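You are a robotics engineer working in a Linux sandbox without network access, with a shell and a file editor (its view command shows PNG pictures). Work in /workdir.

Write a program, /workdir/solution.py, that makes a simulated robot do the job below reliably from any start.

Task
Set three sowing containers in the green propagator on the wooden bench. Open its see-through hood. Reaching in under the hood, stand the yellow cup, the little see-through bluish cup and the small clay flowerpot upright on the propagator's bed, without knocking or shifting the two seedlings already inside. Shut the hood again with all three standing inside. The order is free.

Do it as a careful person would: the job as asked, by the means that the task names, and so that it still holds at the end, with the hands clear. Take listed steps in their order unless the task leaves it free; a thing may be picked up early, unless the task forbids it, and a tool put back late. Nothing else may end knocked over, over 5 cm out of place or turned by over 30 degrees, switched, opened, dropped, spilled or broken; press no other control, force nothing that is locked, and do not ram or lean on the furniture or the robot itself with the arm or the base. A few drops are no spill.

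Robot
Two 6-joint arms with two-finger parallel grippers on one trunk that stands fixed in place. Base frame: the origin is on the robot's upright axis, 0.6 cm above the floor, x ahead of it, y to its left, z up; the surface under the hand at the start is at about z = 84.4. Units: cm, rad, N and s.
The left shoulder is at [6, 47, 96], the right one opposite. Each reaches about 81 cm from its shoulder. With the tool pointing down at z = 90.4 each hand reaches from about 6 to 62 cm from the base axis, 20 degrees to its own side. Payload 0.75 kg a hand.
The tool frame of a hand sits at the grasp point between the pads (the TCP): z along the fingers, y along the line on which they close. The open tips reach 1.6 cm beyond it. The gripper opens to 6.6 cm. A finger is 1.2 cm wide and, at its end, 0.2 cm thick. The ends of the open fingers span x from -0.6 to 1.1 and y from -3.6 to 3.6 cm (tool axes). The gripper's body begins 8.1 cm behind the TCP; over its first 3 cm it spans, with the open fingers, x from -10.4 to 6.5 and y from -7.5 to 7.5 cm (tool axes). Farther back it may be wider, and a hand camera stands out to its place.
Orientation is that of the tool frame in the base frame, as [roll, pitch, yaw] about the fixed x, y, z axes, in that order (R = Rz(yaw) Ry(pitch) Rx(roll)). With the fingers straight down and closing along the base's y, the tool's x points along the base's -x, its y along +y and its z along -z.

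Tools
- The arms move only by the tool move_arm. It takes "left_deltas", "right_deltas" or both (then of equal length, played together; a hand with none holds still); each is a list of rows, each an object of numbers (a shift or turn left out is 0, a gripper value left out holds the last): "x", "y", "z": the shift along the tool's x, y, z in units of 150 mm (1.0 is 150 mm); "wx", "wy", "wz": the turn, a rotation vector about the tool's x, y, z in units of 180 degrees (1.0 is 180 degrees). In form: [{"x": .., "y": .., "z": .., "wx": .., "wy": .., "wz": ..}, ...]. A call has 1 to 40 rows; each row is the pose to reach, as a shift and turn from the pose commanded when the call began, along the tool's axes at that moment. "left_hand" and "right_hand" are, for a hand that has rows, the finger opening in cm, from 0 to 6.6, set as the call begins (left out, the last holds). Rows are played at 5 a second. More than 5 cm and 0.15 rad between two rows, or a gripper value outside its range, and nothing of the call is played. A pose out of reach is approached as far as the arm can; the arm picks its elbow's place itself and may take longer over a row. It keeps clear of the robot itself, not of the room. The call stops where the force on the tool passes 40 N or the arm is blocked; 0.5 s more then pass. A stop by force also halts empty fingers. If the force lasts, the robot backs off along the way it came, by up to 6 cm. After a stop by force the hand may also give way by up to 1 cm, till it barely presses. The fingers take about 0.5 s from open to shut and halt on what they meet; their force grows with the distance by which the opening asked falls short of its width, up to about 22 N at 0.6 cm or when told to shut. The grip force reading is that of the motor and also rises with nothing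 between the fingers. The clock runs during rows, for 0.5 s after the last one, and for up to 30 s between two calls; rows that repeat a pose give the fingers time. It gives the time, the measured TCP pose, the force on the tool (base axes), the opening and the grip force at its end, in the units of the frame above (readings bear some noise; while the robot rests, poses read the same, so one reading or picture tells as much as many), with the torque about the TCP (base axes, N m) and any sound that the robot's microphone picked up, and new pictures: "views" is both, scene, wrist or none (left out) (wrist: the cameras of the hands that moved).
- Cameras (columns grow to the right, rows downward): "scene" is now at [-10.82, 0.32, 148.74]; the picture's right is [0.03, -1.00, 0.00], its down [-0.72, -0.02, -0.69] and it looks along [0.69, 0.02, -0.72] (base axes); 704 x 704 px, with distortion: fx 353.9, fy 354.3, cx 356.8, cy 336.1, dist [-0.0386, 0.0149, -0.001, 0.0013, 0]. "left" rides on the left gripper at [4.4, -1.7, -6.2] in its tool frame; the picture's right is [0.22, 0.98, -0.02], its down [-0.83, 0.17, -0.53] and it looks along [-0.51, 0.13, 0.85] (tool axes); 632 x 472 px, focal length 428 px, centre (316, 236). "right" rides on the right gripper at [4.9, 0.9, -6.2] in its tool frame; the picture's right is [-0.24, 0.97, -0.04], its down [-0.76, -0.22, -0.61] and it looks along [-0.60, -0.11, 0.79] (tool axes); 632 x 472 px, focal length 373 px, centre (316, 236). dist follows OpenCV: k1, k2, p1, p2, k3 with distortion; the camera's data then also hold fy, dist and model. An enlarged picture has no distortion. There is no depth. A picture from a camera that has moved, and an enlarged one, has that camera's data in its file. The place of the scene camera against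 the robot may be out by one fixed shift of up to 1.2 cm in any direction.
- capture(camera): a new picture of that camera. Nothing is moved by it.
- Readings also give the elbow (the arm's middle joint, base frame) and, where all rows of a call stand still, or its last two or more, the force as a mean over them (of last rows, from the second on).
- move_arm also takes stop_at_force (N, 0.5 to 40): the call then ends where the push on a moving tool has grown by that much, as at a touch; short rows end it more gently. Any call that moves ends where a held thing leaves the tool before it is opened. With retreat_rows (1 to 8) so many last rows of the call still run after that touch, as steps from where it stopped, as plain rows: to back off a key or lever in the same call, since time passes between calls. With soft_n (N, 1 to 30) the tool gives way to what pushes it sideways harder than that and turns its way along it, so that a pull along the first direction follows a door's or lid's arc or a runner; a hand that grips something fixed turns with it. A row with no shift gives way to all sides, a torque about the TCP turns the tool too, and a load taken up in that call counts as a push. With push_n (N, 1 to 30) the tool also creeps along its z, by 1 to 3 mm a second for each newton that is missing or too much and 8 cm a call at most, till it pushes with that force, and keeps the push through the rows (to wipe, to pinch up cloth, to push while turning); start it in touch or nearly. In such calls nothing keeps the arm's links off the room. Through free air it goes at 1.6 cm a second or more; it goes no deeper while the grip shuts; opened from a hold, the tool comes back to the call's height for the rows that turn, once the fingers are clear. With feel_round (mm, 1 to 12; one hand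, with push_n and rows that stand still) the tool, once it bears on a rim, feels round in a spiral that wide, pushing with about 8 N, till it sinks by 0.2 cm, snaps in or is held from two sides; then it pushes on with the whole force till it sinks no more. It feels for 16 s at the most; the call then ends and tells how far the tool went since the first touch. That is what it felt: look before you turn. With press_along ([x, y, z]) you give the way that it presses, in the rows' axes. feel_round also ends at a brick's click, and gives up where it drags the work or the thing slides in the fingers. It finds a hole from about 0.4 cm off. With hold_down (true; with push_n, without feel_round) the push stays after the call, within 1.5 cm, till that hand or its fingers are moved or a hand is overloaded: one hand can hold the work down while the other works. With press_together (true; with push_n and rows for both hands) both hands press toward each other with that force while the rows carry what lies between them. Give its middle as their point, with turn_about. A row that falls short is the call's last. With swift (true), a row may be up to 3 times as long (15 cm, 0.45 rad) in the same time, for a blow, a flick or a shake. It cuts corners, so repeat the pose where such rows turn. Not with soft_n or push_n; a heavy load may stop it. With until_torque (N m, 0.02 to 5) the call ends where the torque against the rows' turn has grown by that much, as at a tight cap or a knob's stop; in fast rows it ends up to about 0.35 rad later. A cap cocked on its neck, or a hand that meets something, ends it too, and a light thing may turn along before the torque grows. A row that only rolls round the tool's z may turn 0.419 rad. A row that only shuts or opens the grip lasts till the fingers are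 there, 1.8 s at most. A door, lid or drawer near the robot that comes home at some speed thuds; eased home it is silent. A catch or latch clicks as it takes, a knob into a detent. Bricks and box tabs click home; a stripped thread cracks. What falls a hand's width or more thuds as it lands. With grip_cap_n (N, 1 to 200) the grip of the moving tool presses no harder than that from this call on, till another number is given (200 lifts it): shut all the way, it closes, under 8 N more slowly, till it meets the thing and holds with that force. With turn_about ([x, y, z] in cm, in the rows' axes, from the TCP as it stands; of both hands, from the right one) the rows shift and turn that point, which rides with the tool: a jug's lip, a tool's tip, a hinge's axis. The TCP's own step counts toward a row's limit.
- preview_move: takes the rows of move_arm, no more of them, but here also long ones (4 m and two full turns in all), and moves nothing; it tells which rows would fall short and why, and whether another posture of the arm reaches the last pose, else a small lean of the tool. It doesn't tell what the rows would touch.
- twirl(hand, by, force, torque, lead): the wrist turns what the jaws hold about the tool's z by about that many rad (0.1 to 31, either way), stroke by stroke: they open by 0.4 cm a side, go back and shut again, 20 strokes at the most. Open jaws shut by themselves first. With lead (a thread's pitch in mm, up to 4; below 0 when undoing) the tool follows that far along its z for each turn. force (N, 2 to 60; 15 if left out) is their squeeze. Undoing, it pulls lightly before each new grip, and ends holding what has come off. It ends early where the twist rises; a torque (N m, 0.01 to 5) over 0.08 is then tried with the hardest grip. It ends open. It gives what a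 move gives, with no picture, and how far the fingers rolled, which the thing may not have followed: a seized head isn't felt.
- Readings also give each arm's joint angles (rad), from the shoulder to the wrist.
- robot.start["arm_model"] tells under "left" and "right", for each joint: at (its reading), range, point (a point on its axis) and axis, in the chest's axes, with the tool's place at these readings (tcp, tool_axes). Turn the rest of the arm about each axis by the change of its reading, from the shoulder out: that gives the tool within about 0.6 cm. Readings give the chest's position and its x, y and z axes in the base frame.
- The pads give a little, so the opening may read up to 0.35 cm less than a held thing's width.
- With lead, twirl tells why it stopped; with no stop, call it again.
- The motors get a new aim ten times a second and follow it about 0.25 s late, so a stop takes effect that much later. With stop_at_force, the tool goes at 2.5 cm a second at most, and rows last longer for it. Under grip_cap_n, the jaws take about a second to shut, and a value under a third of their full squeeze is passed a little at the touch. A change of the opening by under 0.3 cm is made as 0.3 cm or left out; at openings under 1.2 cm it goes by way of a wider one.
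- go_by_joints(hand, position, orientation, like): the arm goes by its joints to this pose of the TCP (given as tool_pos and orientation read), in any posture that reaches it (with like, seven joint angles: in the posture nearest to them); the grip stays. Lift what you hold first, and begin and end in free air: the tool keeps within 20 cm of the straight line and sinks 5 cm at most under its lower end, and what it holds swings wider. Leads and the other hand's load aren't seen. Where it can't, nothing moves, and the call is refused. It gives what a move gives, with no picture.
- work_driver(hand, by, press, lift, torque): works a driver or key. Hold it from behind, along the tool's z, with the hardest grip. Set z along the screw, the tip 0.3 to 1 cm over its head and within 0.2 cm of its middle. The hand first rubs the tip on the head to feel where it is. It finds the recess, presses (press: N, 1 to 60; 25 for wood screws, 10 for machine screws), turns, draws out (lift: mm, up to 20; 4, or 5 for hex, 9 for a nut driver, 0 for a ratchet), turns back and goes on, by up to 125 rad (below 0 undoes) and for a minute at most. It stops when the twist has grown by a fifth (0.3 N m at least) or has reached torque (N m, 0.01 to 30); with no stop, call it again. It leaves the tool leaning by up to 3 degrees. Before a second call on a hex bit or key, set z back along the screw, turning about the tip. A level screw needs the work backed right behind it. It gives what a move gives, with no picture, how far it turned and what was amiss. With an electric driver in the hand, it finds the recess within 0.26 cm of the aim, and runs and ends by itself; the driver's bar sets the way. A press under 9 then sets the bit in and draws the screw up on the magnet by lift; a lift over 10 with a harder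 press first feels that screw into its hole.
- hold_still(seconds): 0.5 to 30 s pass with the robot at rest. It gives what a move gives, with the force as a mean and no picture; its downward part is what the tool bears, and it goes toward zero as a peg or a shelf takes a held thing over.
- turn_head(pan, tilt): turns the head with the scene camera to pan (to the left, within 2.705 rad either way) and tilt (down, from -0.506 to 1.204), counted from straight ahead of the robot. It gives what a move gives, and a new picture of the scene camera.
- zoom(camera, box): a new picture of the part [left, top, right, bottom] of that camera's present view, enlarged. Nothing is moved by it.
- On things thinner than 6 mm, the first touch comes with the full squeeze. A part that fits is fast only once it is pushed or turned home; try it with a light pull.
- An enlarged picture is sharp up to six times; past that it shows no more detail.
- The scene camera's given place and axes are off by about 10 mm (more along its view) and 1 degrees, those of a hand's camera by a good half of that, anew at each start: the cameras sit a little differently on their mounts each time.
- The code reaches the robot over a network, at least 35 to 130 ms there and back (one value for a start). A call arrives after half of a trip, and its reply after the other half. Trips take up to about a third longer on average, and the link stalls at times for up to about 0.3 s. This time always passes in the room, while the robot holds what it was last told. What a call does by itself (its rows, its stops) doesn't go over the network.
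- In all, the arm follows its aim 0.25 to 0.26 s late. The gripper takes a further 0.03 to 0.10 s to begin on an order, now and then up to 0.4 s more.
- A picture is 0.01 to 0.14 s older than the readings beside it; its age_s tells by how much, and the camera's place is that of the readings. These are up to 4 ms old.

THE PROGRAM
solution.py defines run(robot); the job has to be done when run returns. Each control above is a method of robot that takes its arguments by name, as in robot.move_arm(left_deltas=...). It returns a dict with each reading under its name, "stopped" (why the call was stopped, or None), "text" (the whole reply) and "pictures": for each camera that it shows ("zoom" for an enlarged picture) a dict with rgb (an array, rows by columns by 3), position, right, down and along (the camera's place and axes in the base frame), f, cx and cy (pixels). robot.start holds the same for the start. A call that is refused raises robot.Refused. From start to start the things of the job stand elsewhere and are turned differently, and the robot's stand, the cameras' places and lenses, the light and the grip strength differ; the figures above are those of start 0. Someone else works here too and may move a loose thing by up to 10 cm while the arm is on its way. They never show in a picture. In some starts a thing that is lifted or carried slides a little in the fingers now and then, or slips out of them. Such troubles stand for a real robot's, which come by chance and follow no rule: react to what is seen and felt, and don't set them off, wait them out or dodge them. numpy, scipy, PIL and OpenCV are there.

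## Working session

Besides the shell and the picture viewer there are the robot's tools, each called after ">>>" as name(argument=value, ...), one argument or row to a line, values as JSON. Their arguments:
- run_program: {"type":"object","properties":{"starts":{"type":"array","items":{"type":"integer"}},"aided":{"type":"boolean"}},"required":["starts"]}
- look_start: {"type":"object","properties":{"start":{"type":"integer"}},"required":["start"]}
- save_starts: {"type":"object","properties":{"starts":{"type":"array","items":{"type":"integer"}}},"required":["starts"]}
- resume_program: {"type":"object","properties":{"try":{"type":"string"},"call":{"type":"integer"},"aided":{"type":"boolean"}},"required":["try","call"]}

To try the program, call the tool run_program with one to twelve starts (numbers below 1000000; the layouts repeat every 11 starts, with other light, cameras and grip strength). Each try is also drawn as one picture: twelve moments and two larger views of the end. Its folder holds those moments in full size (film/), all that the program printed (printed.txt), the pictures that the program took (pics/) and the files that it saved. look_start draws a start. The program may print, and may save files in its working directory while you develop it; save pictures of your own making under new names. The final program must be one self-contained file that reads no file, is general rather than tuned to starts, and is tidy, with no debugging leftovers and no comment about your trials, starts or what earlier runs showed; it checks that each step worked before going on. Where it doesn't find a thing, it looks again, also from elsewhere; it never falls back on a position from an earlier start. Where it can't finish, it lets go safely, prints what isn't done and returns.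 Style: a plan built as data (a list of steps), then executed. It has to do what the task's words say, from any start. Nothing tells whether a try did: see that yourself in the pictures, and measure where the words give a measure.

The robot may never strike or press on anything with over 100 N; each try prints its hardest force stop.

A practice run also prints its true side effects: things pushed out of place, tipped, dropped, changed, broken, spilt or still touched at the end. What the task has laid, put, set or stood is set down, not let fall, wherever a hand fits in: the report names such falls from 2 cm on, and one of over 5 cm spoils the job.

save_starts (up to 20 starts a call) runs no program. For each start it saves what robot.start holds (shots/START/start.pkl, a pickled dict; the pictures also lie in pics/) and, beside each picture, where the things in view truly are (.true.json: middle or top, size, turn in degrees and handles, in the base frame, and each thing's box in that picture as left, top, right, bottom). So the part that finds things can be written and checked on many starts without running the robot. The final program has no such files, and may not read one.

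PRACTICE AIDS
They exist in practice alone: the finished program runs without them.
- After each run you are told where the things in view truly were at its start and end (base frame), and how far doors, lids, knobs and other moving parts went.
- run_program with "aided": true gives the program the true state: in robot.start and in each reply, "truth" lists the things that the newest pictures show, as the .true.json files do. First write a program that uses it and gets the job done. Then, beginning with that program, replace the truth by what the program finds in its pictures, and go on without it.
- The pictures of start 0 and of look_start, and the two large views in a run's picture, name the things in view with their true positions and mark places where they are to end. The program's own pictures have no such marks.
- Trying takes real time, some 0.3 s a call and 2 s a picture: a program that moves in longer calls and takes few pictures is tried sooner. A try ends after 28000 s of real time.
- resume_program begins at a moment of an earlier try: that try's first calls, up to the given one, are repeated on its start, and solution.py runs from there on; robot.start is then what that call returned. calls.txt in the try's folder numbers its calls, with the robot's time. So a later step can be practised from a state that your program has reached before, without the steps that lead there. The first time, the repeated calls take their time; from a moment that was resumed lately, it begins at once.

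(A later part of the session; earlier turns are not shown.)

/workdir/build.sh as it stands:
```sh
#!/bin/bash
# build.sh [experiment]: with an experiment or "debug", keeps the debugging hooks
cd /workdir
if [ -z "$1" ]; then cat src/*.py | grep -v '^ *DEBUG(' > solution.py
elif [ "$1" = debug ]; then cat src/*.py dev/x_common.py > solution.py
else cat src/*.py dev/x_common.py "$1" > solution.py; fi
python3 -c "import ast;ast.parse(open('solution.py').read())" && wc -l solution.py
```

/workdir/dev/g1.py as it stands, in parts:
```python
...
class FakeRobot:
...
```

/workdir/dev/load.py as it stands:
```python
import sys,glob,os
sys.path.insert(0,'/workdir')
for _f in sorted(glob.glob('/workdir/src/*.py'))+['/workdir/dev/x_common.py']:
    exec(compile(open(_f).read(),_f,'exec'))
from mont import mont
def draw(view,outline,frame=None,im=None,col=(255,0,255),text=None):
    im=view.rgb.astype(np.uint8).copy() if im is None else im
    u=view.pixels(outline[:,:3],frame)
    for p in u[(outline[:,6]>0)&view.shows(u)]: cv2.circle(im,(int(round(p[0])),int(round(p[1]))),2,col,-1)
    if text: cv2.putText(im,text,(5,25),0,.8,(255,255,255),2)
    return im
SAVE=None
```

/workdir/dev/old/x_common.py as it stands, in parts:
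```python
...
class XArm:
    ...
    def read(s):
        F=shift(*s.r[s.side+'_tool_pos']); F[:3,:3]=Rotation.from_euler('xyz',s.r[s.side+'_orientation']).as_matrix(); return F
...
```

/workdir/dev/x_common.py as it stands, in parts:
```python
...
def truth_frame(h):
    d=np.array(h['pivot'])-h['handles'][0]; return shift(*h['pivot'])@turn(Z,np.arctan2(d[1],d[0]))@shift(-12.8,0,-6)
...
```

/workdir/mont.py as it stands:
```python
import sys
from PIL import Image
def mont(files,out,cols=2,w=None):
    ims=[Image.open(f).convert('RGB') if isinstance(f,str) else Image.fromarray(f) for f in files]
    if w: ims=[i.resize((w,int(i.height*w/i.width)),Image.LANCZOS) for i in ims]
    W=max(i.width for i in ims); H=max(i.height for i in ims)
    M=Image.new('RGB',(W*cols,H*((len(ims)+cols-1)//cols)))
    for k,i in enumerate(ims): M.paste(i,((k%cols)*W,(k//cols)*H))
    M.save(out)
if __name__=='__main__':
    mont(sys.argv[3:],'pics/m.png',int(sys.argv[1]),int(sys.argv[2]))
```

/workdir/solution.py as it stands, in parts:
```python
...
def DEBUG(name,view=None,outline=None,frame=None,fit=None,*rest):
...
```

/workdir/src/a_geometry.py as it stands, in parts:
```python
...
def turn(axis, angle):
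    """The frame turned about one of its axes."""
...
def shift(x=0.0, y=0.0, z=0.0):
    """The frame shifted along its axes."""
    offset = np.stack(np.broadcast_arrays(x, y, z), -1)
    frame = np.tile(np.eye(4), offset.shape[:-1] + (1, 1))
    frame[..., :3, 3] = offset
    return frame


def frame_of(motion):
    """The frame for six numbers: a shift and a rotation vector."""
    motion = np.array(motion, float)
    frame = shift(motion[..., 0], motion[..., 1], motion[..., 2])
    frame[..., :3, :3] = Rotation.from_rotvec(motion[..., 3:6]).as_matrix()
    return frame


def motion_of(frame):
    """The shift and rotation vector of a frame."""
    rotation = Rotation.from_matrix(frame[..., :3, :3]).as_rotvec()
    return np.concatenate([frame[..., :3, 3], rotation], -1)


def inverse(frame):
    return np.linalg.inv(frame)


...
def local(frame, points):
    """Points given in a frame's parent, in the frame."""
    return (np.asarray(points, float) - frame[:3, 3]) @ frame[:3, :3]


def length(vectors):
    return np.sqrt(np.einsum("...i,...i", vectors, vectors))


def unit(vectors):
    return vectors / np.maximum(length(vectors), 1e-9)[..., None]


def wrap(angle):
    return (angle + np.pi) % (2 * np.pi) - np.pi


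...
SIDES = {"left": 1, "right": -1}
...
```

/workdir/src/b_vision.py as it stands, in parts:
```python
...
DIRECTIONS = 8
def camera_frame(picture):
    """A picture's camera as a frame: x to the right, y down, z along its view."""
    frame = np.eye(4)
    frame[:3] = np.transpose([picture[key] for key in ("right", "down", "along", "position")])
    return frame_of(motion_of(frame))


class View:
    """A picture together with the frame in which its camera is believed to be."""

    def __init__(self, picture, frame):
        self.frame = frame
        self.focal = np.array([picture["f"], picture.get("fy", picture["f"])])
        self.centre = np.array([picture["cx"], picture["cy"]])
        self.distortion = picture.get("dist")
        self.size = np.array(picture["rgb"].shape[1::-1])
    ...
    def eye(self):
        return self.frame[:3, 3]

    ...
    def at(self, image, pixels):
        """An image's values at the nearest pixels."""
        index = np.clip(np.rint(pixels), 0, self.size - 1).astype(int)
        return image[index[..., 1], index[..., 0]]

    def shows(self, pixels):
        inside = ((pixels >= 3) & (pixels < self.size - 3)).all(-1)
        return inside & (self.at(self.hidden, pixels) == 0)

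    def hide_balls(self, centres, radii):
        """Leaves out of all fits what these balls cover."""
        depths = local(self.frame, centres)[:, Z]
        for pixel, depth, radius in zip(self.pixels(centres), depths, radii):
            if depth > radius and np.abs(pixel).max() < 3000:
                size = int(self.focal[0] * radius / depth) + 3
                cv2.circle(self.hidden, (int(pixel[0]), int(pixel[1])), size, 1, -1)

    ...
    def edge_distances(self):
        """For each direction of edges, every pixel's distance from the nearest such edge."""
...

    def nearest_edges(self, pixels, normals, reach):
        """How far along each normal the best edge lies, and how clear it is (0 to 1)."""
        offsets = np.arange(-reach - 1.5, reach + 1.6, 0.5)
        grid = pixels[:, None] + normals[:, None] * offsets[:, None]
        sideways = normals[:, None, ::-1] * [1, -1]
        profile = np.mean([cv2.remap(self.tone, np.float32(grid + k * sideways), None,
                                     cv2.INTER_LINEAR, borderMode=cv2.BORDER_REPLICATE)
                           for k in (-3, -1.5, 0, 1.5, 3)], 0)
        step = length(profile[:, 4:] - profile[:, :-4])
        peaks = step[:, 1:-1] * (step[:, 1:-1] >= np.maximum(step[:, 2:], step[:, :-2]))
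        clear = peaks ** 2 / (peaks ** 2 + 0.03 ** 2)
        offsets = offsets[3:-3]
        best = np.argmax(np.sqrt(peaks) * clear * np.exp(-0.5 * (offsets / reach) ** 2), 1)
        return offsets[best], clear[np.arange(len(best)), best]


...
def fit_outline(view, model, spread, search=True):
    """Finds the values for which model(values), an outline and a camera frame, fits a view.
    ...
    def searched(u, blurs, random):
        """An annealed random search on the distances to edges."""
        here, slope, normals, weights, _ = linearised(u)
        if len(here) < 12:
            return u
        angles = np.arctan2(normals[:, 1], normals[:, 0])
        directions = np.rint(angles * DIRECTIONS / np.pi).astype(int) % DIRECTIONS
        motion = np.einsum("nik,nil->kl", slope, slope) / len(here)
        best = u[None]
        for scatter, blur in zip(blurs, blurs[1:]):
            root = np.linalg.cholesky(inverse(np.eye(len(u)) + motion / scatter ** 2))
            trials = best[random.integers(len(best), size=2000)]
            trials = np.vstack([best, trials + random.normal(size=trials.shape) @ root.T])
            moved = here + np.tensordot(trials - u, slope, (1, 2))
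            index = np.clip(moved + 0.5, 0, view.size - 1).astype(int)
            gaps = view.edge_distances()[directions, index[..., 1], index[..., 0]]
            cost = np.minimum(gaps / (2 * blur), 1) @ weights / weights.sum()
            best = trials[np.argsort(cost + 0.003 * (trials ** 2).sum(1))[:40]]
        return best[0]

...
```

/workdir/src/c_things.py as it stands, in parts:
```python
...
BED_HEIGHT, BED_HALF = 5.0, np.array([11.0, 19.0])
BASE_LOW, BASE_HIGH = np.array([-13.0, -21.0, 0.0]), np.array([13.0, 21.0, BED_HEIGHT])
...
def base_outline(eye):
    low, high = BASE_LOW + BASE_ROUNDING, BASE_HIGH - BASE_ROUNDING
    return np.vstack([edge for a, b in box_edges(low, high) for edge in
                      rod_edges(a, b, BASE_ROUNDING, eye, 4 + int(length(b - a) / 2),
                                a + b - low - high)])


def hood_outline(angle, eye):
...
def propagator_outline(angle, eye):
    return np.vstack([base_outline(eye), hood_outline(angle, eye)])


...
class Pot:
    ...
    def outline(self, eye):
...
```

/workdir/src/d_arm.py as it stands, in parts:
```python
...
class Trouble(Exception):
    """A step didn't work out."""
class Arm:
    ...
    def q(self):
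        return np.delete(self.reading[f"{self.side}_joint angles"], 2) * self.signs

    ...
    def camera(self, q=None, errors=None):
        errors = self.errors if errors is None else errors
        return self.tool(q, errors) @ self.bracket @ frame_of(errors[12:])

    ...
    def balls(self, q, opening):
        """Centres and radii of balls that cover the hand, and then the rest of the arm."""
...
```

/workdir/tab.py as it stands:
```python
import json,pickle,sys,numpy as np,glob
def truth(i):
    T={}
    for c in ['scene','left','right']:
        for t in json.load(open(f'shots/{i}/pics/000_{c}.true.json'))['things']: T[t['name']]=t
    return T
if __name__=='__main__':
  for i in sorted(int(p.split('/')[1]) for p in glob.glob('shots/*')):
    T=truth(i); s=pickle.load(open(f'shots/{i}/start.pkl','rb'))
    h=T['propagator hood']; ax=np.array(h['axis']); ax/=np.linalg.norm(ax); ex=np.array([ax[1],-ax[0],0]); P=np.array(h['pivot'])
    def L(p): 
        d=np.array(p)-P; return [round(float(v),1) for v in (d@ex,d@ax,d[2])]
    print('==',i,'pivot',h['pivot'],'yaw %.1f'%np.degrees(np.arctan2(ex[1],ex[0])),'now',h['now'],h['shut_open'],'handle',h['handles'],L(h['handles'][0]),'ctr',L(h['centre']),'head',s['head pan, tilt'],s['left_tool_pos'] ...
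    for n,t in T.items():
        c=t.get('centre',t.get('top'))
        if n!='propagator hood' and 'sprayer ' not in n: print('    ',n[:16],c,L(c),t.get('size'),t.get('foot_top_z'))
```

>>> run_program(
  starts=[10],
  aided=true,
)

```text
start 10: the program ran to its end; ended at 538 s after 337 calls; force stops 0; side effects: none; picture: runs/010_start10/film.png
truly, at the start (base frame, cm): propagator hood middle [49.1, 65.1, 101.8], turned to 8.2 degrees (shut 0.0, open 48.0); dosing cup middle [37.1, 25.5, 88.0], turned 109.0 degrees; yellow drinking cup middle [57.4, 22.0, 90.0], turned 3.0 degrees; small clay flowerpot middle [66.6, 40.8, 88.3], turned -51.0 degrees; basil seedling middle [41.5, 80.0, 92.9], turned 142.0 degrees; mint seedling middle [44.1, 63.2, 92.9], turned 87.0 degrees; bean seed tub middle [51.0, -47.0, 90.0], turned -86.0 degrees; limewash pot middle [46.2, -66.3, 88.0], turned -86.0 degrees; propagator switch middle [32.2, 78.1, 87.3], turned to -0.0 degrees (shut 0.0, open 40.0); sprayer thumb button middle [65.8, -23.0, 108.7], slid to -0.0 (shut 0.0, open 0.5)
truly, at the end (base frame, cm): propagator hood middle [58.4, 65.7, 106.6], turned to 47.3 degrees (shut 0.0, open 48.0); dosing cup middle [34.8, 25.5, 88.0], turned 174.0 degrees; yellow drinking cup middle [56.2, 16.8, 90.1], turned 76.0 degrees; small clay flowerpot middle [73.2, 42.1, 88.8], turned -120.0 degrees; basil seedling middle [41.5, 80.0, 92.9], turned 142.0 degrees; mint seedling middle [44.1, 63.2, 92.9], turned 87.0 degrees; polisher brush wheel middle [84.6, 53.9, 98.5], turned to 0.0 degrees (shut 0.0, open 360.0); bean seed tub middle [51.0, -47.0, 90.0], turned -86.0 degrees; limewash pot middle [46.2, -66.3, 88.0], turned -86.0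 degrees; label drawer middle [45.6, 35.6, 71.4], slid to 0.0 (shut 0.0, open 28.8); brown shoe middle [110.7, 54.4, 88.7], turned 88.0 degrees; sprayer thumb button middle [65.8, -23.0, 108.7], slid to -0.0 (shut 0.0, open 0.5)
truly, parts that move: propagator hood turns from 0 (shut) to 48 (open) degrees: 8.2 at the start, 8.2 to 47.3 on the way, 47.3 at the end; propagator switch turns from 0 (shut) to 40 (open) degrees: -0 at the start, -0 to -0 on the way, -0 at the end; sprayer thumb button slides from 0 (shut) to 5 (open) mm: -0 at the start, -0 to -0 on the way, -0 at the end; seed drawer slides from 0 (shut) to 288 (open) mm: 0 at the start, 0 to 0 on the way, 0 at the end; label drawer slides from 0 (shut) to 288 (open) mm: 0 at the start, 0 to 0 on the way, 0 at the end; polisher brush wheel turns from 0 (shut) to 360 (open) degrees: 0 at the start, 0 to 0 on the way, 0 at the end; sprayer vent button slides from 0 (shut) to 5 (open) mm: -0 at the start, -0 to -0 on the way, -0 at the end; sprayer plunger slides from 0 (shut) to 100 (open) mm: -0 at the start, -0 to -0 on the way, -0 at the end
 -1.32, -0.1 ]), 5)
  #017 hover 
  #018 held 
yellow cup 50 1.6 1 0 err [-0.06 -0.02  0.14] w 0.61 0.61 before (array([ 0.04, -0.08, -0.13]), 0) shut (array([-0.39, -0.92,  0.2 ]), 7) lift (array([-0.29, -0.94,  0.13]), 8) later (array([-0.37, -0.94,  0.2 ]), 8)
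  #019 hover 
  #020 held 
bluish cup 30 None 1 0 err [-0.05 -0.06 -0.02] w 0.51 0.51 before (array([0.04, 0.06, 0.02]), 0) shut (array([-0.36,  0.09,  0.22]), 3) lift (array([-0.39, -0.07,  0.17]), 3) later (array([-0.38, -0.02,  0.2 ]), 3)
  #021 hover 
  #022 held 
bluish cup 40 None 1 0 err [-0.01 -0.06 -0.  ] w 0.4 0.4 before (array([ 0.  ,  0.06, -0.  ]), 0) shut (array([-0.69,  0.05,  0.2 ]), 6) lift (array([-0.71,  0.04,  0.11]), 6) later (array([-0.67, -0.02,  0.17]), 6)
  #023 hover 
  #024 held 
bluish cup 50 None 1 0 err [-0.    0.01  0.06] w 0.51 0.51 before (array([ 0.01,  0.  , -0.06]), 0) shut (array([-0.33, -0.05,  0.11]), 1) lift (array([-0.29, -0.09,  0.07]), 1) later (array([-0.27, -0.09,  0.1 ]), 1)
  #025 hover 
  #026 held 
bluish cup 60 0.6 1 0 err [-0.03  0.03  0.11] w 0.76 0.54 before (array([ 0.05, -0.03, -0.12]), 0) shut (array([ 0.04, -0.12,  0.07]), 2) lift (array([-0.66, -0.24, -0.18]), 7) later (array([-0.66, -0.2 , -0.09]), 7)
  #027 hover 
  #028 held 
bluish cup 50 1.6 1 0 err [ 0.06  0.01 -0.07] w 1.19 0.54 before (array([ 0.13, -0.13,  0.07]), 0) shut (array([ 0.3 , -0.32,  0.24]), 4) lift (array([-0.99, -0.12,  0.01]), 15) later (array([-0.97, -0.12,  0.07]), 16)
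  #029 hover 
  #030 held 
clay flowerpot 30 None -1 1 err [ 0.09  0.02 -0.1 ] w 1.0 0.93 before (array([-0.11, -0.02,  0.12]), 0) shut (array([0.71, 0.04, 0.19]), 3) lift (array([ 0.85,  0.03, -0.2 ]), 7) later (array([ 0.84, -0.1 , -0.13]), 7)
  #031 hover 
  #032 held 
clay flowerpot 40 None -1 0 err [ 0.    0.1  -0.03] w 0.73 0.61 before (array([ 0.  , -0.1 ,  0.02]), 0) shut (array([0.55, 0.05, 0.13]), 1) lift (array([ 0.96, -0.  , -0.45]), 10) later (array([ 1.06, -0.09, -0.58]), 12)
  #033 hover 
  #034 held 
clay flowerpot 50 None -1 0 err [ 0.01 -0.11  0.04] w 0.61 0.54 before (array([-0.03,  0.11, -0.03]), 0) shut (array([ 0.42, -0.05, -0.07]), 1) lift (array([ 0.71, -0.12, -0.45]), 6) later (array([ 0.79, -0.14, -0.34]), 7)
  #035 hover 
  #036 held 
clay flowerpot 60 0.6 -1 0 err [ 0.01 -0.11 -0.07] w 0.89 0.27 before (array([-0.02,  0.06,  0.05]), 0) shut (array([ 0.54,  0.12, -0.05]), 1) lift (array([ 2.  ,  1.17, -0.09]), 18) later (array([ 1.88,  1.27, -0.1 ]), 17)
lost clay flowerpot
```

```bash
cd /workdir && grep -v 'hover\|held' runs/010_start10/printed.txt | head -60 | grep -v '^bluish\|^clay' | sed 's/array//g' | cut -c1-260; python3 mont.py 4 480 runs/010_start10/d0{07,08,13,14,21,22,29,30}*.jpg $(ls runs/010_start10/pics/*zoom*.png | sed -n '3p;7p;11p;13p')
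```

```text
  #001 sighting 0.75 0.53 [-0.95 -0.49 -0.68 -0.03  0.15 -0.04]
  #002 sighting 0.75 0.55 [-0.36 -1.75 -0.13 -0.06  0.03 -0.01]
  #003 sighting 0.68 0.53 [-0.05  0.44 -0.39  0.03  0.01 -0.  ]
  #004 sighting 0.74 0.59 [-0.13  0.15 -0.22  0.01 -0.   -0.  ]
  #005 sighting 0.72 0.69 [-0.04 -0.4  -0.11 -0.   -0.    0.  ]
  #006 sighting 0.78 0.87 [ 0.13 -0.02 -0.14 -0.   -0.    0.  ]
cal [ 0.3  -0.62  0.06  0.01 -0.01 -0.02 -0.    0.01 -0.    0.09  0.02 -0.12 -0.1  -0.3  -0.62 -0.    0.01 -0.01] 42.7 58.618080615997314
(np.float64(0.9707473196809073), ([30., 50.,  0.]), -1, np.float64(3.04851973178225))
pre [-0.14 -0.04 -0.03  0.   -0.01  0.  ]
  #007 pre 
at [-0.03  0.02 -0.03 -0.01 -0.    0.  ]
  #008 at 
lift True 14.8 13.1 [-0.07  0.36  0.05 -0.01 -0.    0.  ] [-2.9, 0.6, -11.5] 1.56
lift True 21.5 20.0 [-0.06  0.25 -0.01 -0.   -0.    0.  ] [-8.7, -8.4, -8.2] 1.54
lift True 28.1 26.8 [-0.06  0.2  -0.11  0.   -0.    0.01] [-9.6, -7.3, -9.3] 1.54
lift True 34.7 33.8 [-0.07  0.04 -0.12  0.    0.    0.  ] [-10.7, -8.8, -8.7] 1.54
lift True 41.4 40.4 [-0.13  0.08 -0.15  0.01 -0.01  0.01] [-11.6, -7.8, -8.8] 1.54
lift True 48.0 47.3 [-0.18 -0.01 -0.25  0.01 -0.01  0.01] [-12.1, -6.7, -11.6] 1.54
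time: 73.8
left_tool_pos: [46.14, 65.81, 117.02]
left_orientation: [-2.38, 0.021, -1.578]
left_wrist_force: [-12.1, -6.7, -11.6]
left_moment: [0.1, -0.34, 0.1]
left_width: 1.54
left_grasp_force: 1.3
left_joint angles: [-0.616, -0.108, 0.0, 1.511, 0.45, 1.115, 0.869]
left_elbow: [8.2, 48.6, 126.51]
right_tool_pos: [30.01, -46.99, 115.77]
right_orientation: [3.14, -0.009, 3.136]
right_wrist_force: [1.0, 0.6, 1.7]
right_moment: [0.11, -0.05, 0.04]
right_width: 6.6
right_grasp_force: 0.2
right_joint angles: [-0.002, -0.337, 0.0, 1.587, 0.002, 1.901, 0.002]
right_elbow: [1.7, -47.0, 126.29]
left joints allow a turn about the tool's z of: [3.84, -2.094]
chest position: [-0.0, -0.0, 96.01]
chest axes: [[1.0, 0.0, 0.0], [0.0, 1.0, 0.0], [0.0, 0.0, 1.0]]
head pan, tilt: [0.592, 0.716]
{'name': 'propagator hood', 'centre': [58.4, 65.7, 106.6], 'handles': [[45.7, 64.9, 116.0]], 'moves': 'turns', 'axis': [-0.06, 1.0, 0.0], 'pivot': [60.6, 65.8, 91.0], 'now': 47.3, 'shut_open': [0.0, 48.0]}
yellow cup 30 None 1 0 err [ 0.05 -0.03 -0.01] w 0.42 0.42 before (([-0.07,  0.05,  0.02]), 0) shut (([-0.12, -0.97,  0.43]), 7) lift (([-0.14, -0.9 ,  0.5 ]), 6) later (([-0.07, -0.88,  0.55]), 7)
yellow cup 40 None 1 0 err [-0.02 -0.08 -0.1 ] w 0.53 0.51 before (([0.04, 0.05, 0.08]), 0) shut (([-0.35, -0.86,  0.54]), 9) lift (([-0.29, -0.92,  0.54]), 8) later (([-0.25, -0.97,  0.58]), 8)
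yellow cup 50 None 1 0 err [ 0.02  0.05 -0.06] w 0.53 0.53 before (([-0.01, -0.05,  0.06]), 0) shut (([-0.04, -0.72,  0.09]), 2) lift (([ 0.03, -0.75,  0.04]), 2) later (([-0.03, -0.76,  0.08]), 2)
yellow cup 60 0.6 1 0 err [ 0.08 -0.03  0.08] w 0.4 0.4 before (([-0.09,  0.02, -0.07]), 0) shut (([ 0.13, -1.32, -0.1 ]), 6) lift (([ 0.15, -1.35, -0.09]), 5) later (([ 0.1 , -1.32, -0.1 ]), 5)
yellow cup 50 1.6 1 0 err [-0.06 -0.02  0.14] w 0.61 0.61 before (([ 0.04, -0.08, -0.13]), 0) shut (([-0.39, -0.92,  0.2 ]), 7) lift (([-0.29, -0.94,  0.13]), 8) later (([-0.37, -0.94,  0.2 ]), 8)
lost clay flowerpot
```

View /workdir/pics/m.png

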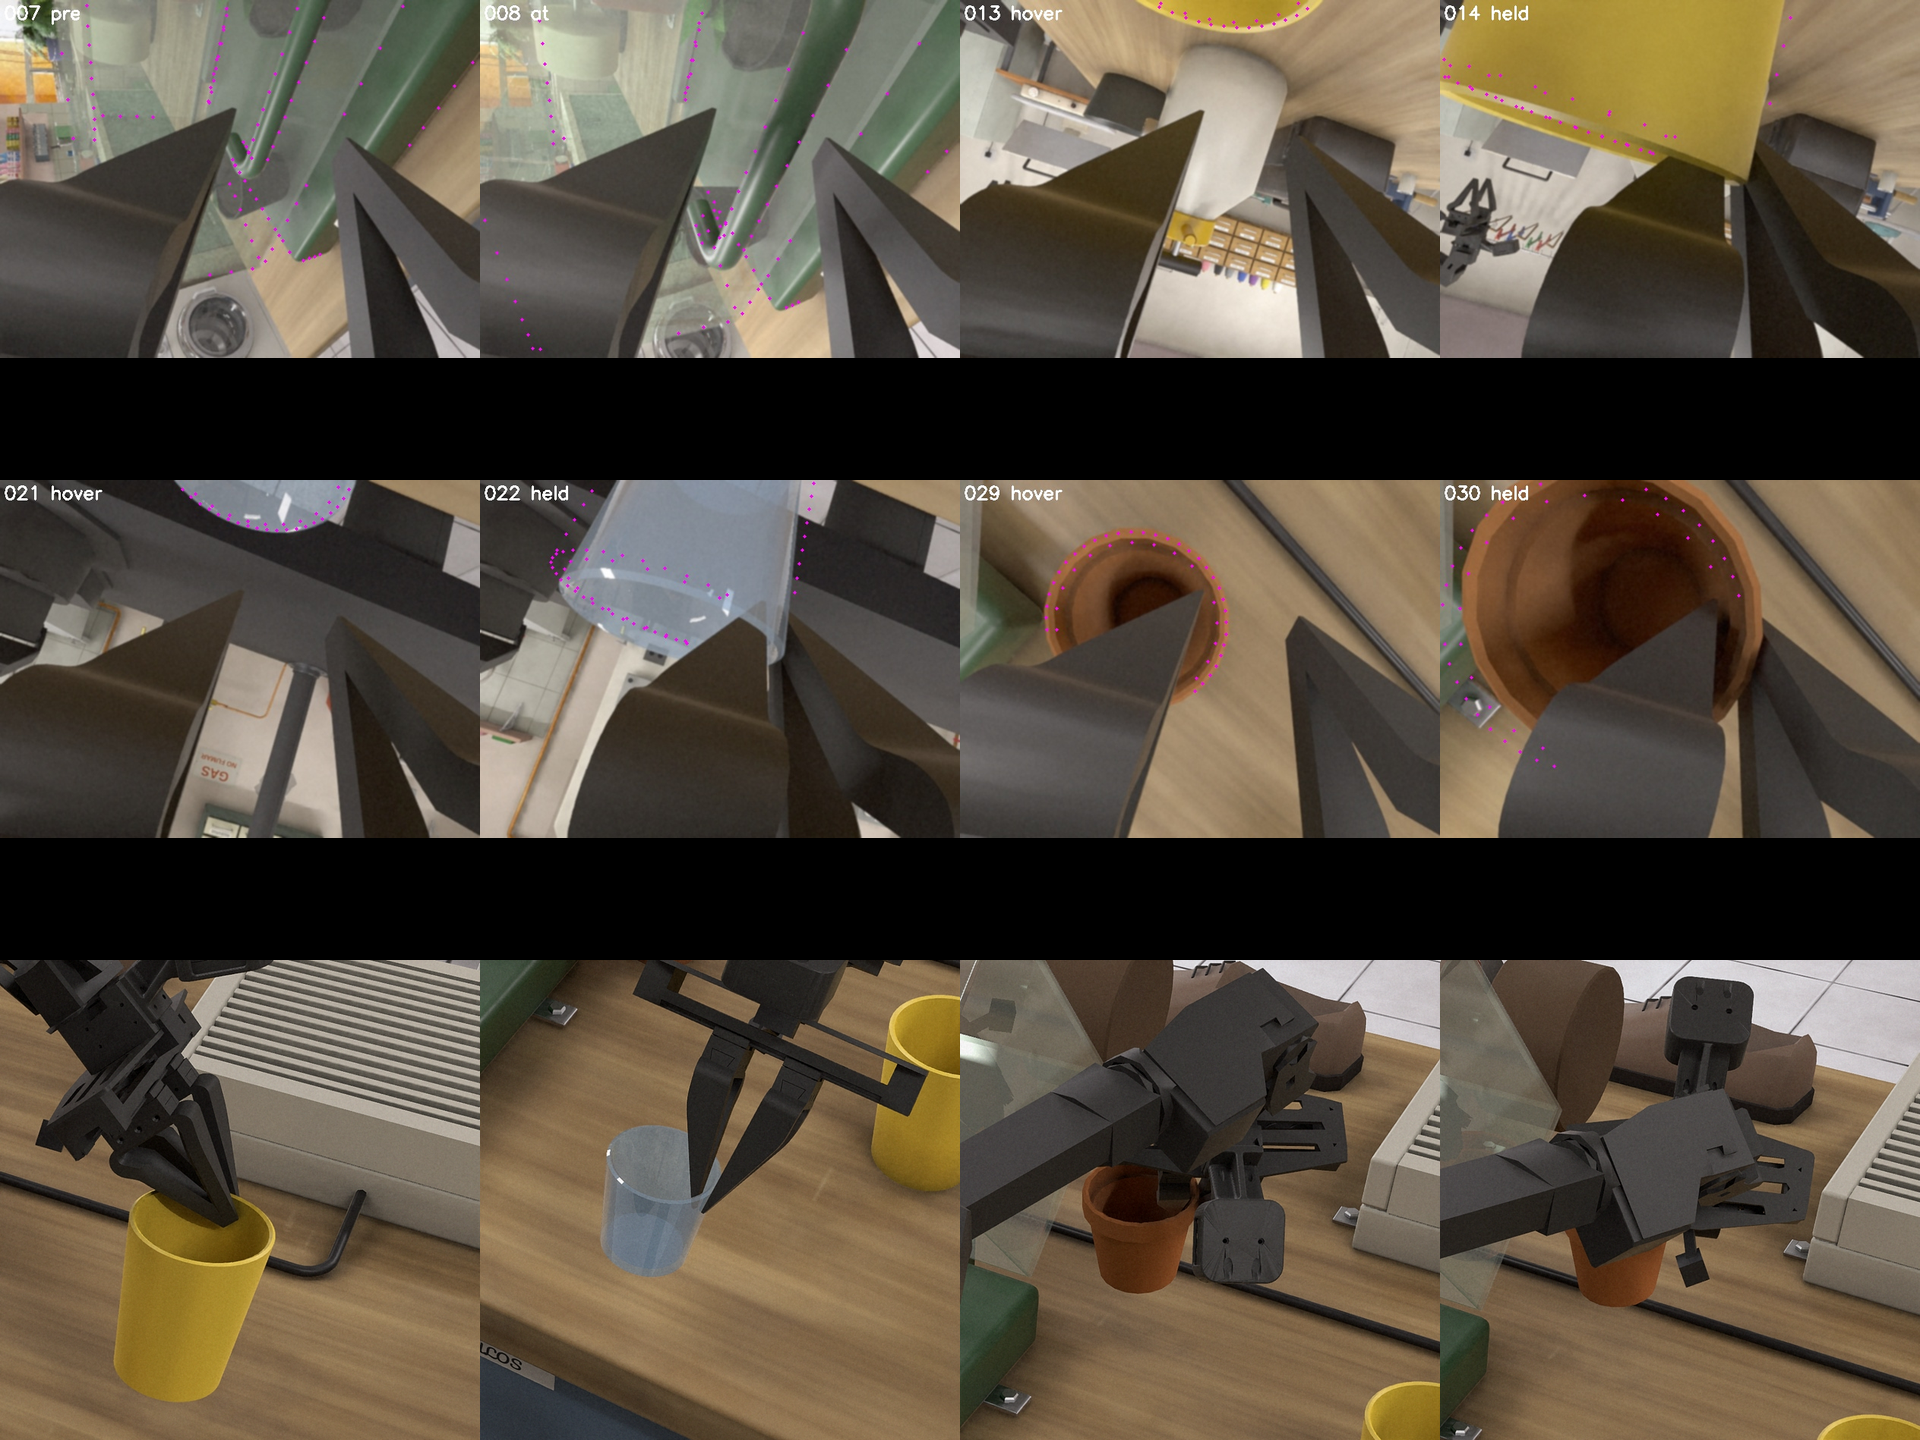

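```bash
cd /workdir
python3 - <<'EOF'
import json
for t in json.load(open('/workdir/shots/10/pics/000_scene.true.json'))['things'][:6]: print(t)
EOF
python3 mont.py 4 480 shots/{0,1,2,3,4,5,6,7,8,9,10,14}/pics/000_scene.png
```

```text
{'name': 'propagator hood', 'centre': [49.1, 65.1, 101.8], 'handles': [[33.3, 64.1, 101.0]], 'moves': 'turns', 'axis': [-0.06, 1.0, 0.0], 'pivot': [60.6, 65.8, 91.0], 'now': 8.2, 'shut_open': [0.0, 48.0], 'box': [195, 244, 383, 365]}
{'name': 'dosing cup', 'centre': [37.1, 25.5, 88.0], 'size': [6.1, 5.9, 6.1], 'yaw': 109.0, 'tilt': 0, 'foot_top_z': [85.0, 91.1], 'box': [385, 397, 413, 434]}
{'name': 'yellow drinking cup', 'centre': [57.4, 22.0, 90.0], 'size': [7.7, 7.5, 10.1], 'yaw': 3.0, 'tilt': 0, 'foot_top_z': [85.0, 95.1], 'box': [434, 339, 471, 388]}
{'name': 'small clay flowerpot', 'centre': [66.6, 40.8, 88.3], 'size': [7.6, 7.6, 6.7], 'yaw': -51.0, 'tilt': 0, 'foot_top_z': [85.0, 91.6], 'box': [387, 310, 414, 342]}
{'name': 'basil seedling', 'centre': [41.5, 80.0, 92.9], 'size': [7.0, 7.0, 5.9], 'yaw': 142.0, 'tilt': 0, 'foot_top_z': [90.0, 95.8], 'box': [218, 288, 244, 325]}
{'name': 'mint seedling', 'centre': [44.1, 63.2, 92.9], 'size': [7.0, 7.0, 5.9], 'yaw': 87.0, 'tilt': 0, 'foot_top_z': [90.0, 95.8], 'box': [270, 303, 298, 341]}
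```

View /workdir/pics/m.png

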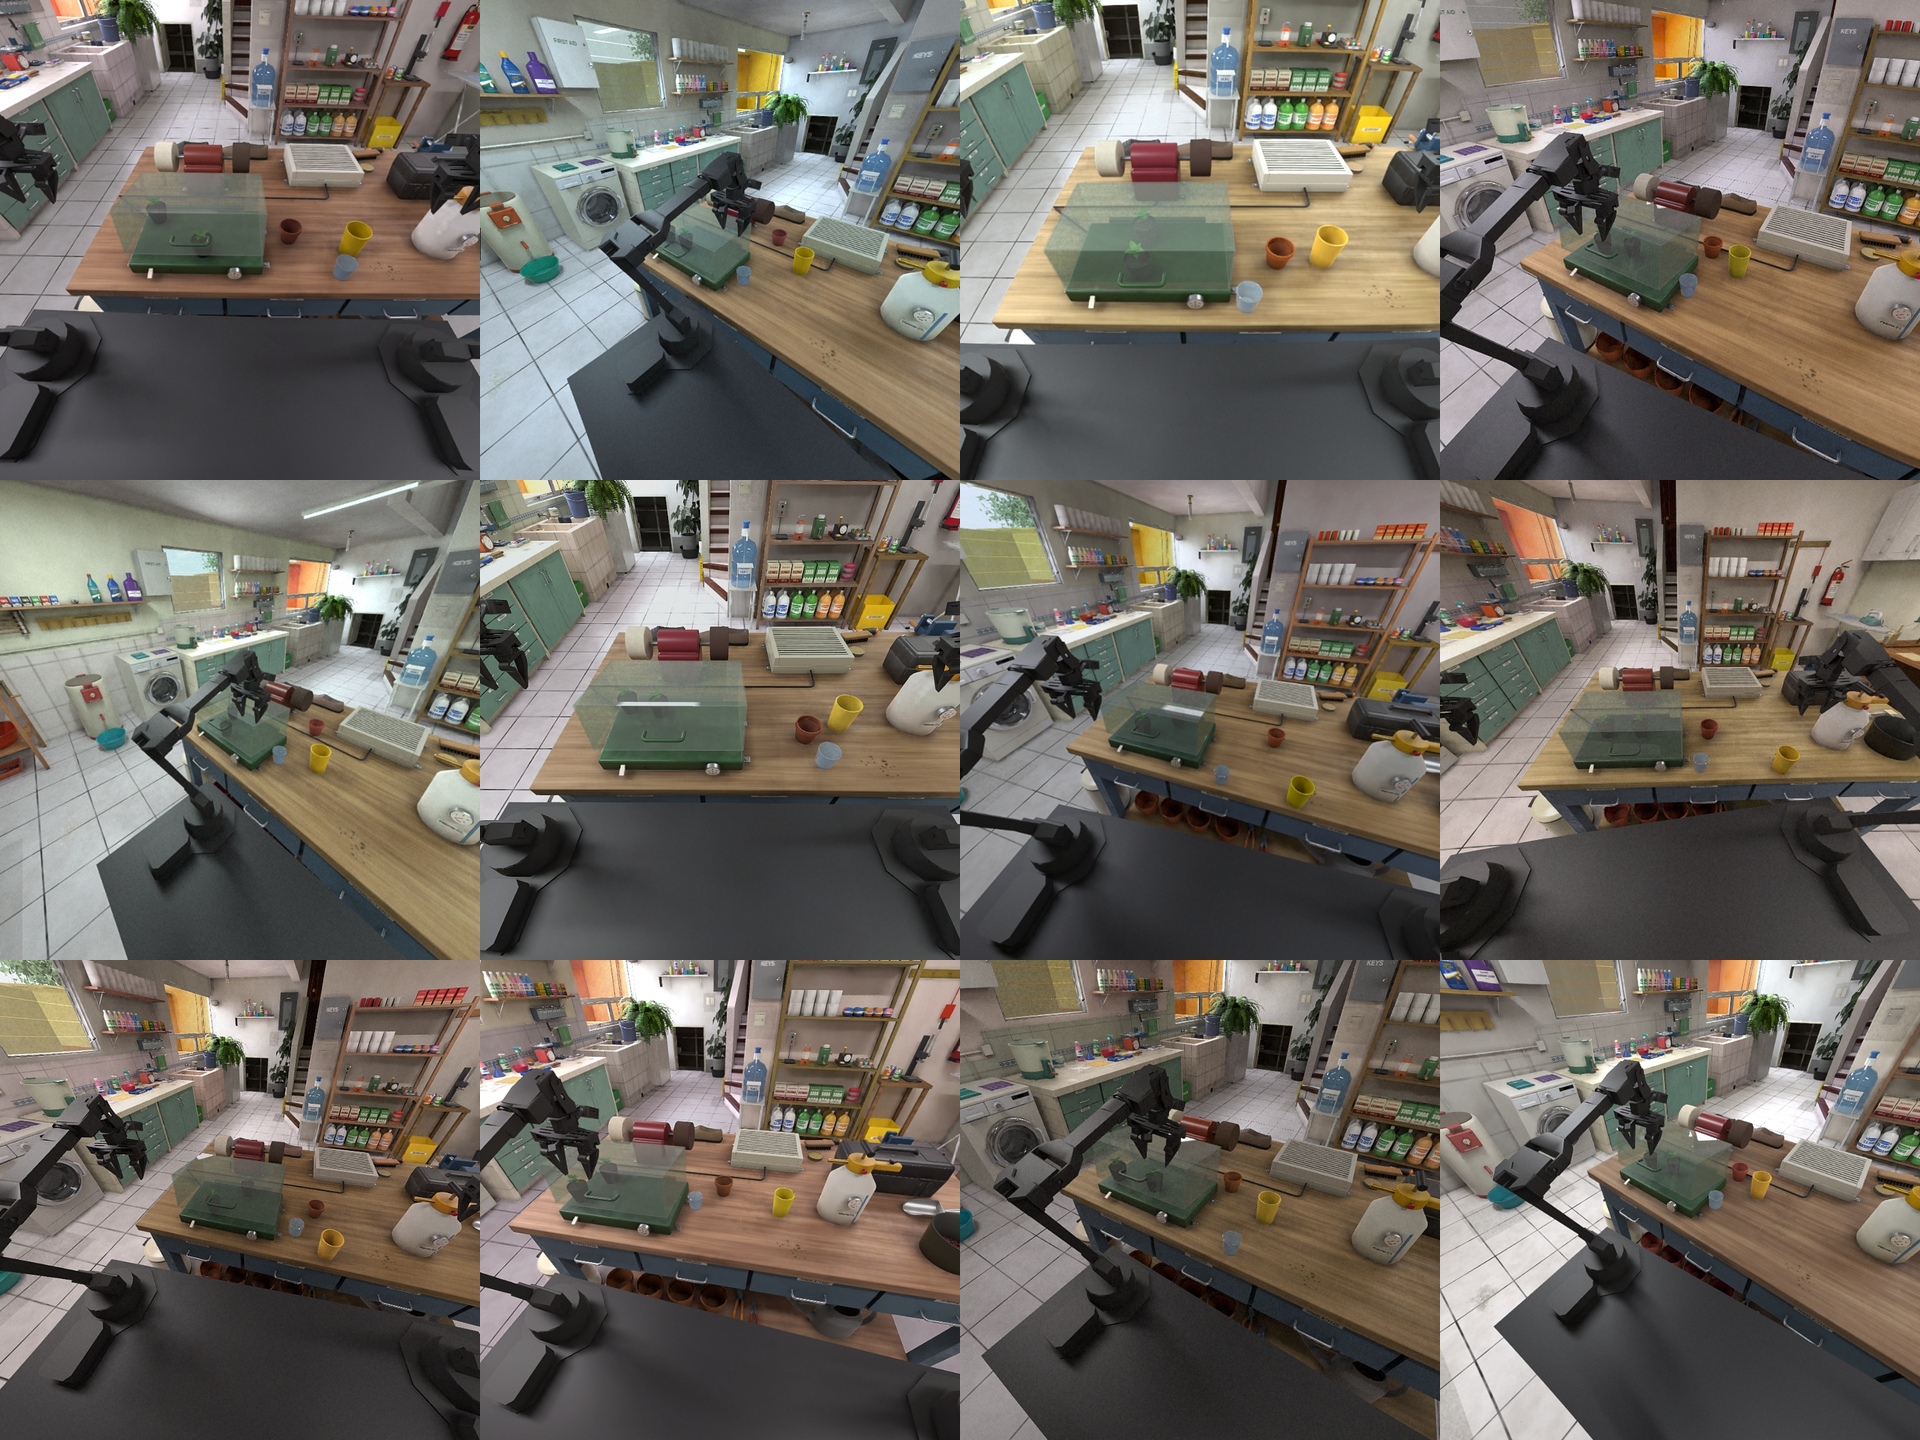

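```bash
cd /workdir && cat > src/f_find.py <<'EOF'
# --------------------------------------------------------------------------------------
# Finding the propagator with the head's camera
# --------------------------------------------------------------------------------------

ROUGH_BENCH_HEIGHT = 84.4


class Head:
    """The scene camera."""

    def __init__(self, robot, arms):
        self.robot, self.arms = robot, arms
        self.stand = np.eye(4)  # the robot's base frame in the world
        self.mount = np.eye(4)  # the camera's true frame in the one that is reported
        self.picture = robot.start["pictures"]["scene"]
        self.angles = np.array(robot.start["head pan, tilt"])

    @property
    def frame(self):
        return self.stand @ camera_frame(self.picture) @ self.mount

    def turn_by(self, pan, tilt):
        self.angles = np.clip(self.angles + [pan, tilt], [-1.5, 0.2], [1.5, 1.15])
        reply = self.robot.turn_head(pan=float(self.angles[0]), tilt=float(self.angles[1]))
        self.picture = reply["pictures"]["scene"]

    def aim(self, point):
        x, y, z = np.transpose([self.frame[:3, Z], unit(point - self.frame[:3, 3])])
        self.turn_by(wrap(np.diff(np.arctan2(y, x))[0]), -np.diff(np.arcsin(z))[0])

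    def view_of(self, picture):
        view = View(picture, self.frame @ inverse(camera_frame(self.picture))
                    @ camera_frame(picture))
        for arm in self.arms:
            centres, radii = arm.balls(arm.q[None], arm.width)
            view.hide_balls(centres[0], radii + 0.3)
        return view

    def wide_view(self):
        self.picture = self.robot.capture(camera="scene")["pictures"]["scene"]
        return self.view_of(self.picture)

    def close_view(self, point, radius):
        """An enlarged picture of what lies within a radius of a point."""
        wide = View(self.picture, self.frame)
        half = np.clip(radius * wide.focal[0] / local(self.frame, point)[Z],
                       wide.size.min() / 12, wide.size.min() / 2)
        middle = np.clip(wide.pixels(point), half, wide.size - half)
        box = [int(edge) for edge in np.r_[middle - half, middle + half]]
        return self.view_of(self.robot.zoom(camera="scene", box=box)["pictures"]["zoom"])

    def set_frame(self, frame):
        """Takes the camera to be at this frame in the world, on a robot that stands level."""
        reported = camera_frame(self.picture)
        heading = turn(Z, motion_of(frame @ inverse(reported))[5])
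        self.stand = shift(*frame[:3, 3]) @ heading @ shift(*-reported[:3, 3])
        self.mount = inverse(self.stand @ reported) @ frame
        for arm in self.arms:
            arm.stand = self.stand


def grid(*axes):
    """All combinations of the axes' values, as rows."""
    return np.stack(np.meshgrid(*axes, indexing="ij"), -1).reshape(-1, len(axes)).astype(float)


def mean_at(view, image, points):
    """An image's mean over each set of points, and the share of the set that shows."""
    pixels = view.pixels(points)
    shown = view.shows(pixels)
    return (view.at(image, pixels) * shown).sum(-1) / np.maximum(shown.sum(-1), 1), shown.mean(-1)


def peaks(places, scores, count, apart):
    """The indices of the best scores whose places lie well apart."""
    found = []
    for _ in range(count):
        found.append(np.argmax(scores))
        scores = np.where(length(places - places[found[-1]]) < apart, -np.inf, scores)
    return found


def propagator_guesses(view):
    """Frames, best first, at which a view shows a green slab of the base's size on wood."""
    inside = np.vstack([grid([-10, -3, 4], [-18, -9, 0, 9, 18], [BED_HEIGHT]),
                        grid([BASE_LOW[X]], np.linspace(-19, 19, 8), [2])])
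    borders = [grid([-15.5, -18], np.linspace(-19, 19, 6), [0])]
    borders += [grid([-13, -9, -5], [y], [2]) for y in (-25, 25)]
    poses = grid(np.arange(15, 95, 1.5), np.arange(-100, 100, 1.5), np.arange(-0.5, 0.51, 0.1))
    frames = shift(poses[:, 0], poses[:, 1], ROUGH_BENCH_HEIGHT) @ turn(Z, poses[:, 2])

    def mean(image, points):
        return mean_at(view, image, points @ frames[:, :3, :3].mT + frames[:, None, :3, 3])

    redness = view.tone @ [0, 1, 0.5]
    green, shown = mean(redness, inside)
    contrasts = [np.clip(wood - green, 0, None) * np.minimum(2 * share, 1)
                 for wood, share in (mean(redness, border) for border in borders)]
    scores = np.minimum(2 * shown, 1) * contrasts[0] * (contrasts[1] + contrasts[2])
    return frames[peaks(poses, scores, 2, 15)]


def hood_angle_guess(view):
    """The hood's angle at which its outline lies nearest to the edges in a view."""
    angles = np.radians(np.arange(0, 51))
    return angles[np.argmax([view.edge_match(hood_outline(a, view.eye)) for a in angles])]


def fit_propagator(view, angle, spread):
    """The fit of the propagator's outline, the camera's frame and the hood's angle.

    The spread is that of the camera's place along the bench, its height and its heading.
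    """
    def model(values):
        frame = (shift(*values[:3]) @ turn(Z, values[3]) @ view.frame
                 @ frame_of(np.r_[0, 0, 0, values[4:7]]))
        if angle is None:
            return base_outline(view.eye), frame
        return propagator_outline(angle + values[7], view.eye), frame

    along, height, heading = spread
    fit = fit_outline(view, model, [along, along, height, heading] + [height / 100] * 3 + [0.03])
    DEBUG('propagator', view, *model(fit.values), fit)
    return fit, model(fit.values)[1], (angle or 0) + fit.values[7]


def find_propagator(head):
    """Makes the propagator's frame the world's, and returns the hood's angle."""
    middle = np.array([0, 0, 10.0])
    for pan in (0, 0.4, -0.8, -0.4, 1.6):
        head.set_frame(camera_frame(head.picture))
        head.turn_by(pan, 0)
        for guess in propagator_guesses(head.view_of(head.picture)):
            head.set_frame(inverse(guess) @ camera_frame(head.picture))
            view = head.close_view(middle, 36)
            view.frame = fit_propagator(view, None, (2, 1, 0.08))[1]
            for spread in ((1.5, 1.2, 0.03), (1, 1.2, 0.02)):
                fit, view.frame, angle = fit_propagator(view, hood_angle_guess(view), spread)
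            if fit.support > 0.5 and fit.visible > 0.7:
                head.set_frame(view.frame)
                return angle
    raise Trouble("the propagator is nowhere to be seen")


def measure_hood(head):
    view = head.close_view(np.array([0, 0, 14.0]), 36)
    fit, _, angle = fit_propagator(view, hood_angle_guess(view), (0.3, 0.3, 0.005))
    if fit.support < 0.4:
        raise Trouble("the hood can't be made out")
    return angle


EOF
python3 - <<'EOF'
p='/workdir/src/b_vision.py'; s=open(p).read()
s=s.replace('''    def nearest_edges(self''','''    def edge_match(self, outline):
        """How well an outline lies on edges as it is (0 to 1); what is hidden counts a little."""
        here = self.pixels(outline[:, :3])
        along = self.pixels(outline[:, :3] + 0.01 * outline[:, 3:6]) - here
        gaps = self.at(np.moveaxis(self.edge_distances(), 0, -1), here)
        gaps = gaps[np.arange(len(here)), direction_index(along[:, ::-1] * [1, -1])]
        match = np.where(self.shows(here), np.exp(-gaps ** 2 / 32), 0.3)
        return np.average(match, weights=outline[:, 6])

    def nearest_edges(self''')
s=s.replace('''class View:''','''def direction_index(normals):
    angles = np.arctan2(normals[:, 1], normals[:, 0])
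    return np.rint(angles * DIRECTIONS / np.pi).astype(int) % DIRECTIONS


class View:''')
s=s.replace('''        angles = np.arctan2(normals[:, 1], normals[:, 0])
        directions = np.rint(angles * DIRECTIONS / np.pi).astype(int) % DIRECTIONS
''','''        directions = direction_index(normals)
''')
open(p,'w').write(s)
EOF
cat > dev/g3.py <<'EOF'
from g1 import *
E=[]
for i in list(range(76)):
    r=FakeRobot(i); arms=[Arm(r,s) for s in SIDES]; h=Head(r,arms); v=h.view_of(h.picture); t=time.time()
    G=propagator_guesses(v); F=truth_frame(truth(i)['propagator hood']); e=motion_of(inverse(F)@G)[:,[0,1,5]]; E.append(e[0])
    if length(e[0,:2])>4.5 or abs(e[0,2])>.12: print(i,i%11,e.ravel(),time.time()-t)
print(np.mean(E,0),np.std(E,0))
EOF
python3 dev/g3.py
```

```text
1 1 [ 48.99 -48.71   0.08   1.68  -3.56  -0.12] 0.5446360111236572
4 4 [  4.54  -3.63  -0.06  51.41 -49.8    0.14] 0.6112391948699951
9 9 [  3.48   3.18   0.04   2.55 -11.79  -0.06] 0.5839583873748779
12 1 [ 51.04 -44.43   0.08   1.86  -2.07  -0.12] 0.5669310092926025
14 3 [-41.56  38.7    0.01   1.88  -0.37  -0.09] 0.8053107261657715
18 7 [  6.02   1.27   0.01  -9.91 -18.58  -0.09] 0.6982495784759521
23 1 [ 46.02 -48.34   0.08   1.49  -5.05  -0.12] 0.5574605464935303
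29 7 [  4.53   1.11   0.01 -12.89 -18.91   0.11] 0.5567049980163574
34 1 [ 48.63 -51.69   0.08   2.8   -6.72  -0.12] 0.7246608734130859
40 7 [  6.18  -0.22   0.01 -10.56 -12.62  -0.09] 0.5378274917602539
42 9 [  4.88   1.59   0.04 -11.38 -18.44  -0.16] 0.6026496887207031
45 1 [  1.68  -3.56  -0.12  48.99 -48.71  -0.12] 0.5501019954681396
51 7 [  4.53   1.11   0.01 -12.89 -18.91   0.11] 0.5559179782867432
56 1 [ 48.81 -50.2    0.08   1.68  -3.56  -0.12] 0.5769658088684082
61 6 [  2.24   4.43   0.09 -14.42 -10.7   -0.11] 0.8115546703338623
65 10 [  3.26   1.3    0.14 -11.99  -2.26   0.04] 0.5209670066833496
67 1 [  3.35  -2.26  -0.12  50.85 -45.92  -0.12] 0.5183713436126709
70 4 [  4.24   3.86  -0.06   6.34 -11.07   0.54] 0.5559980869293213
[ 4.79 -2.53  0.01] [12.77 13.13  0.05]
```

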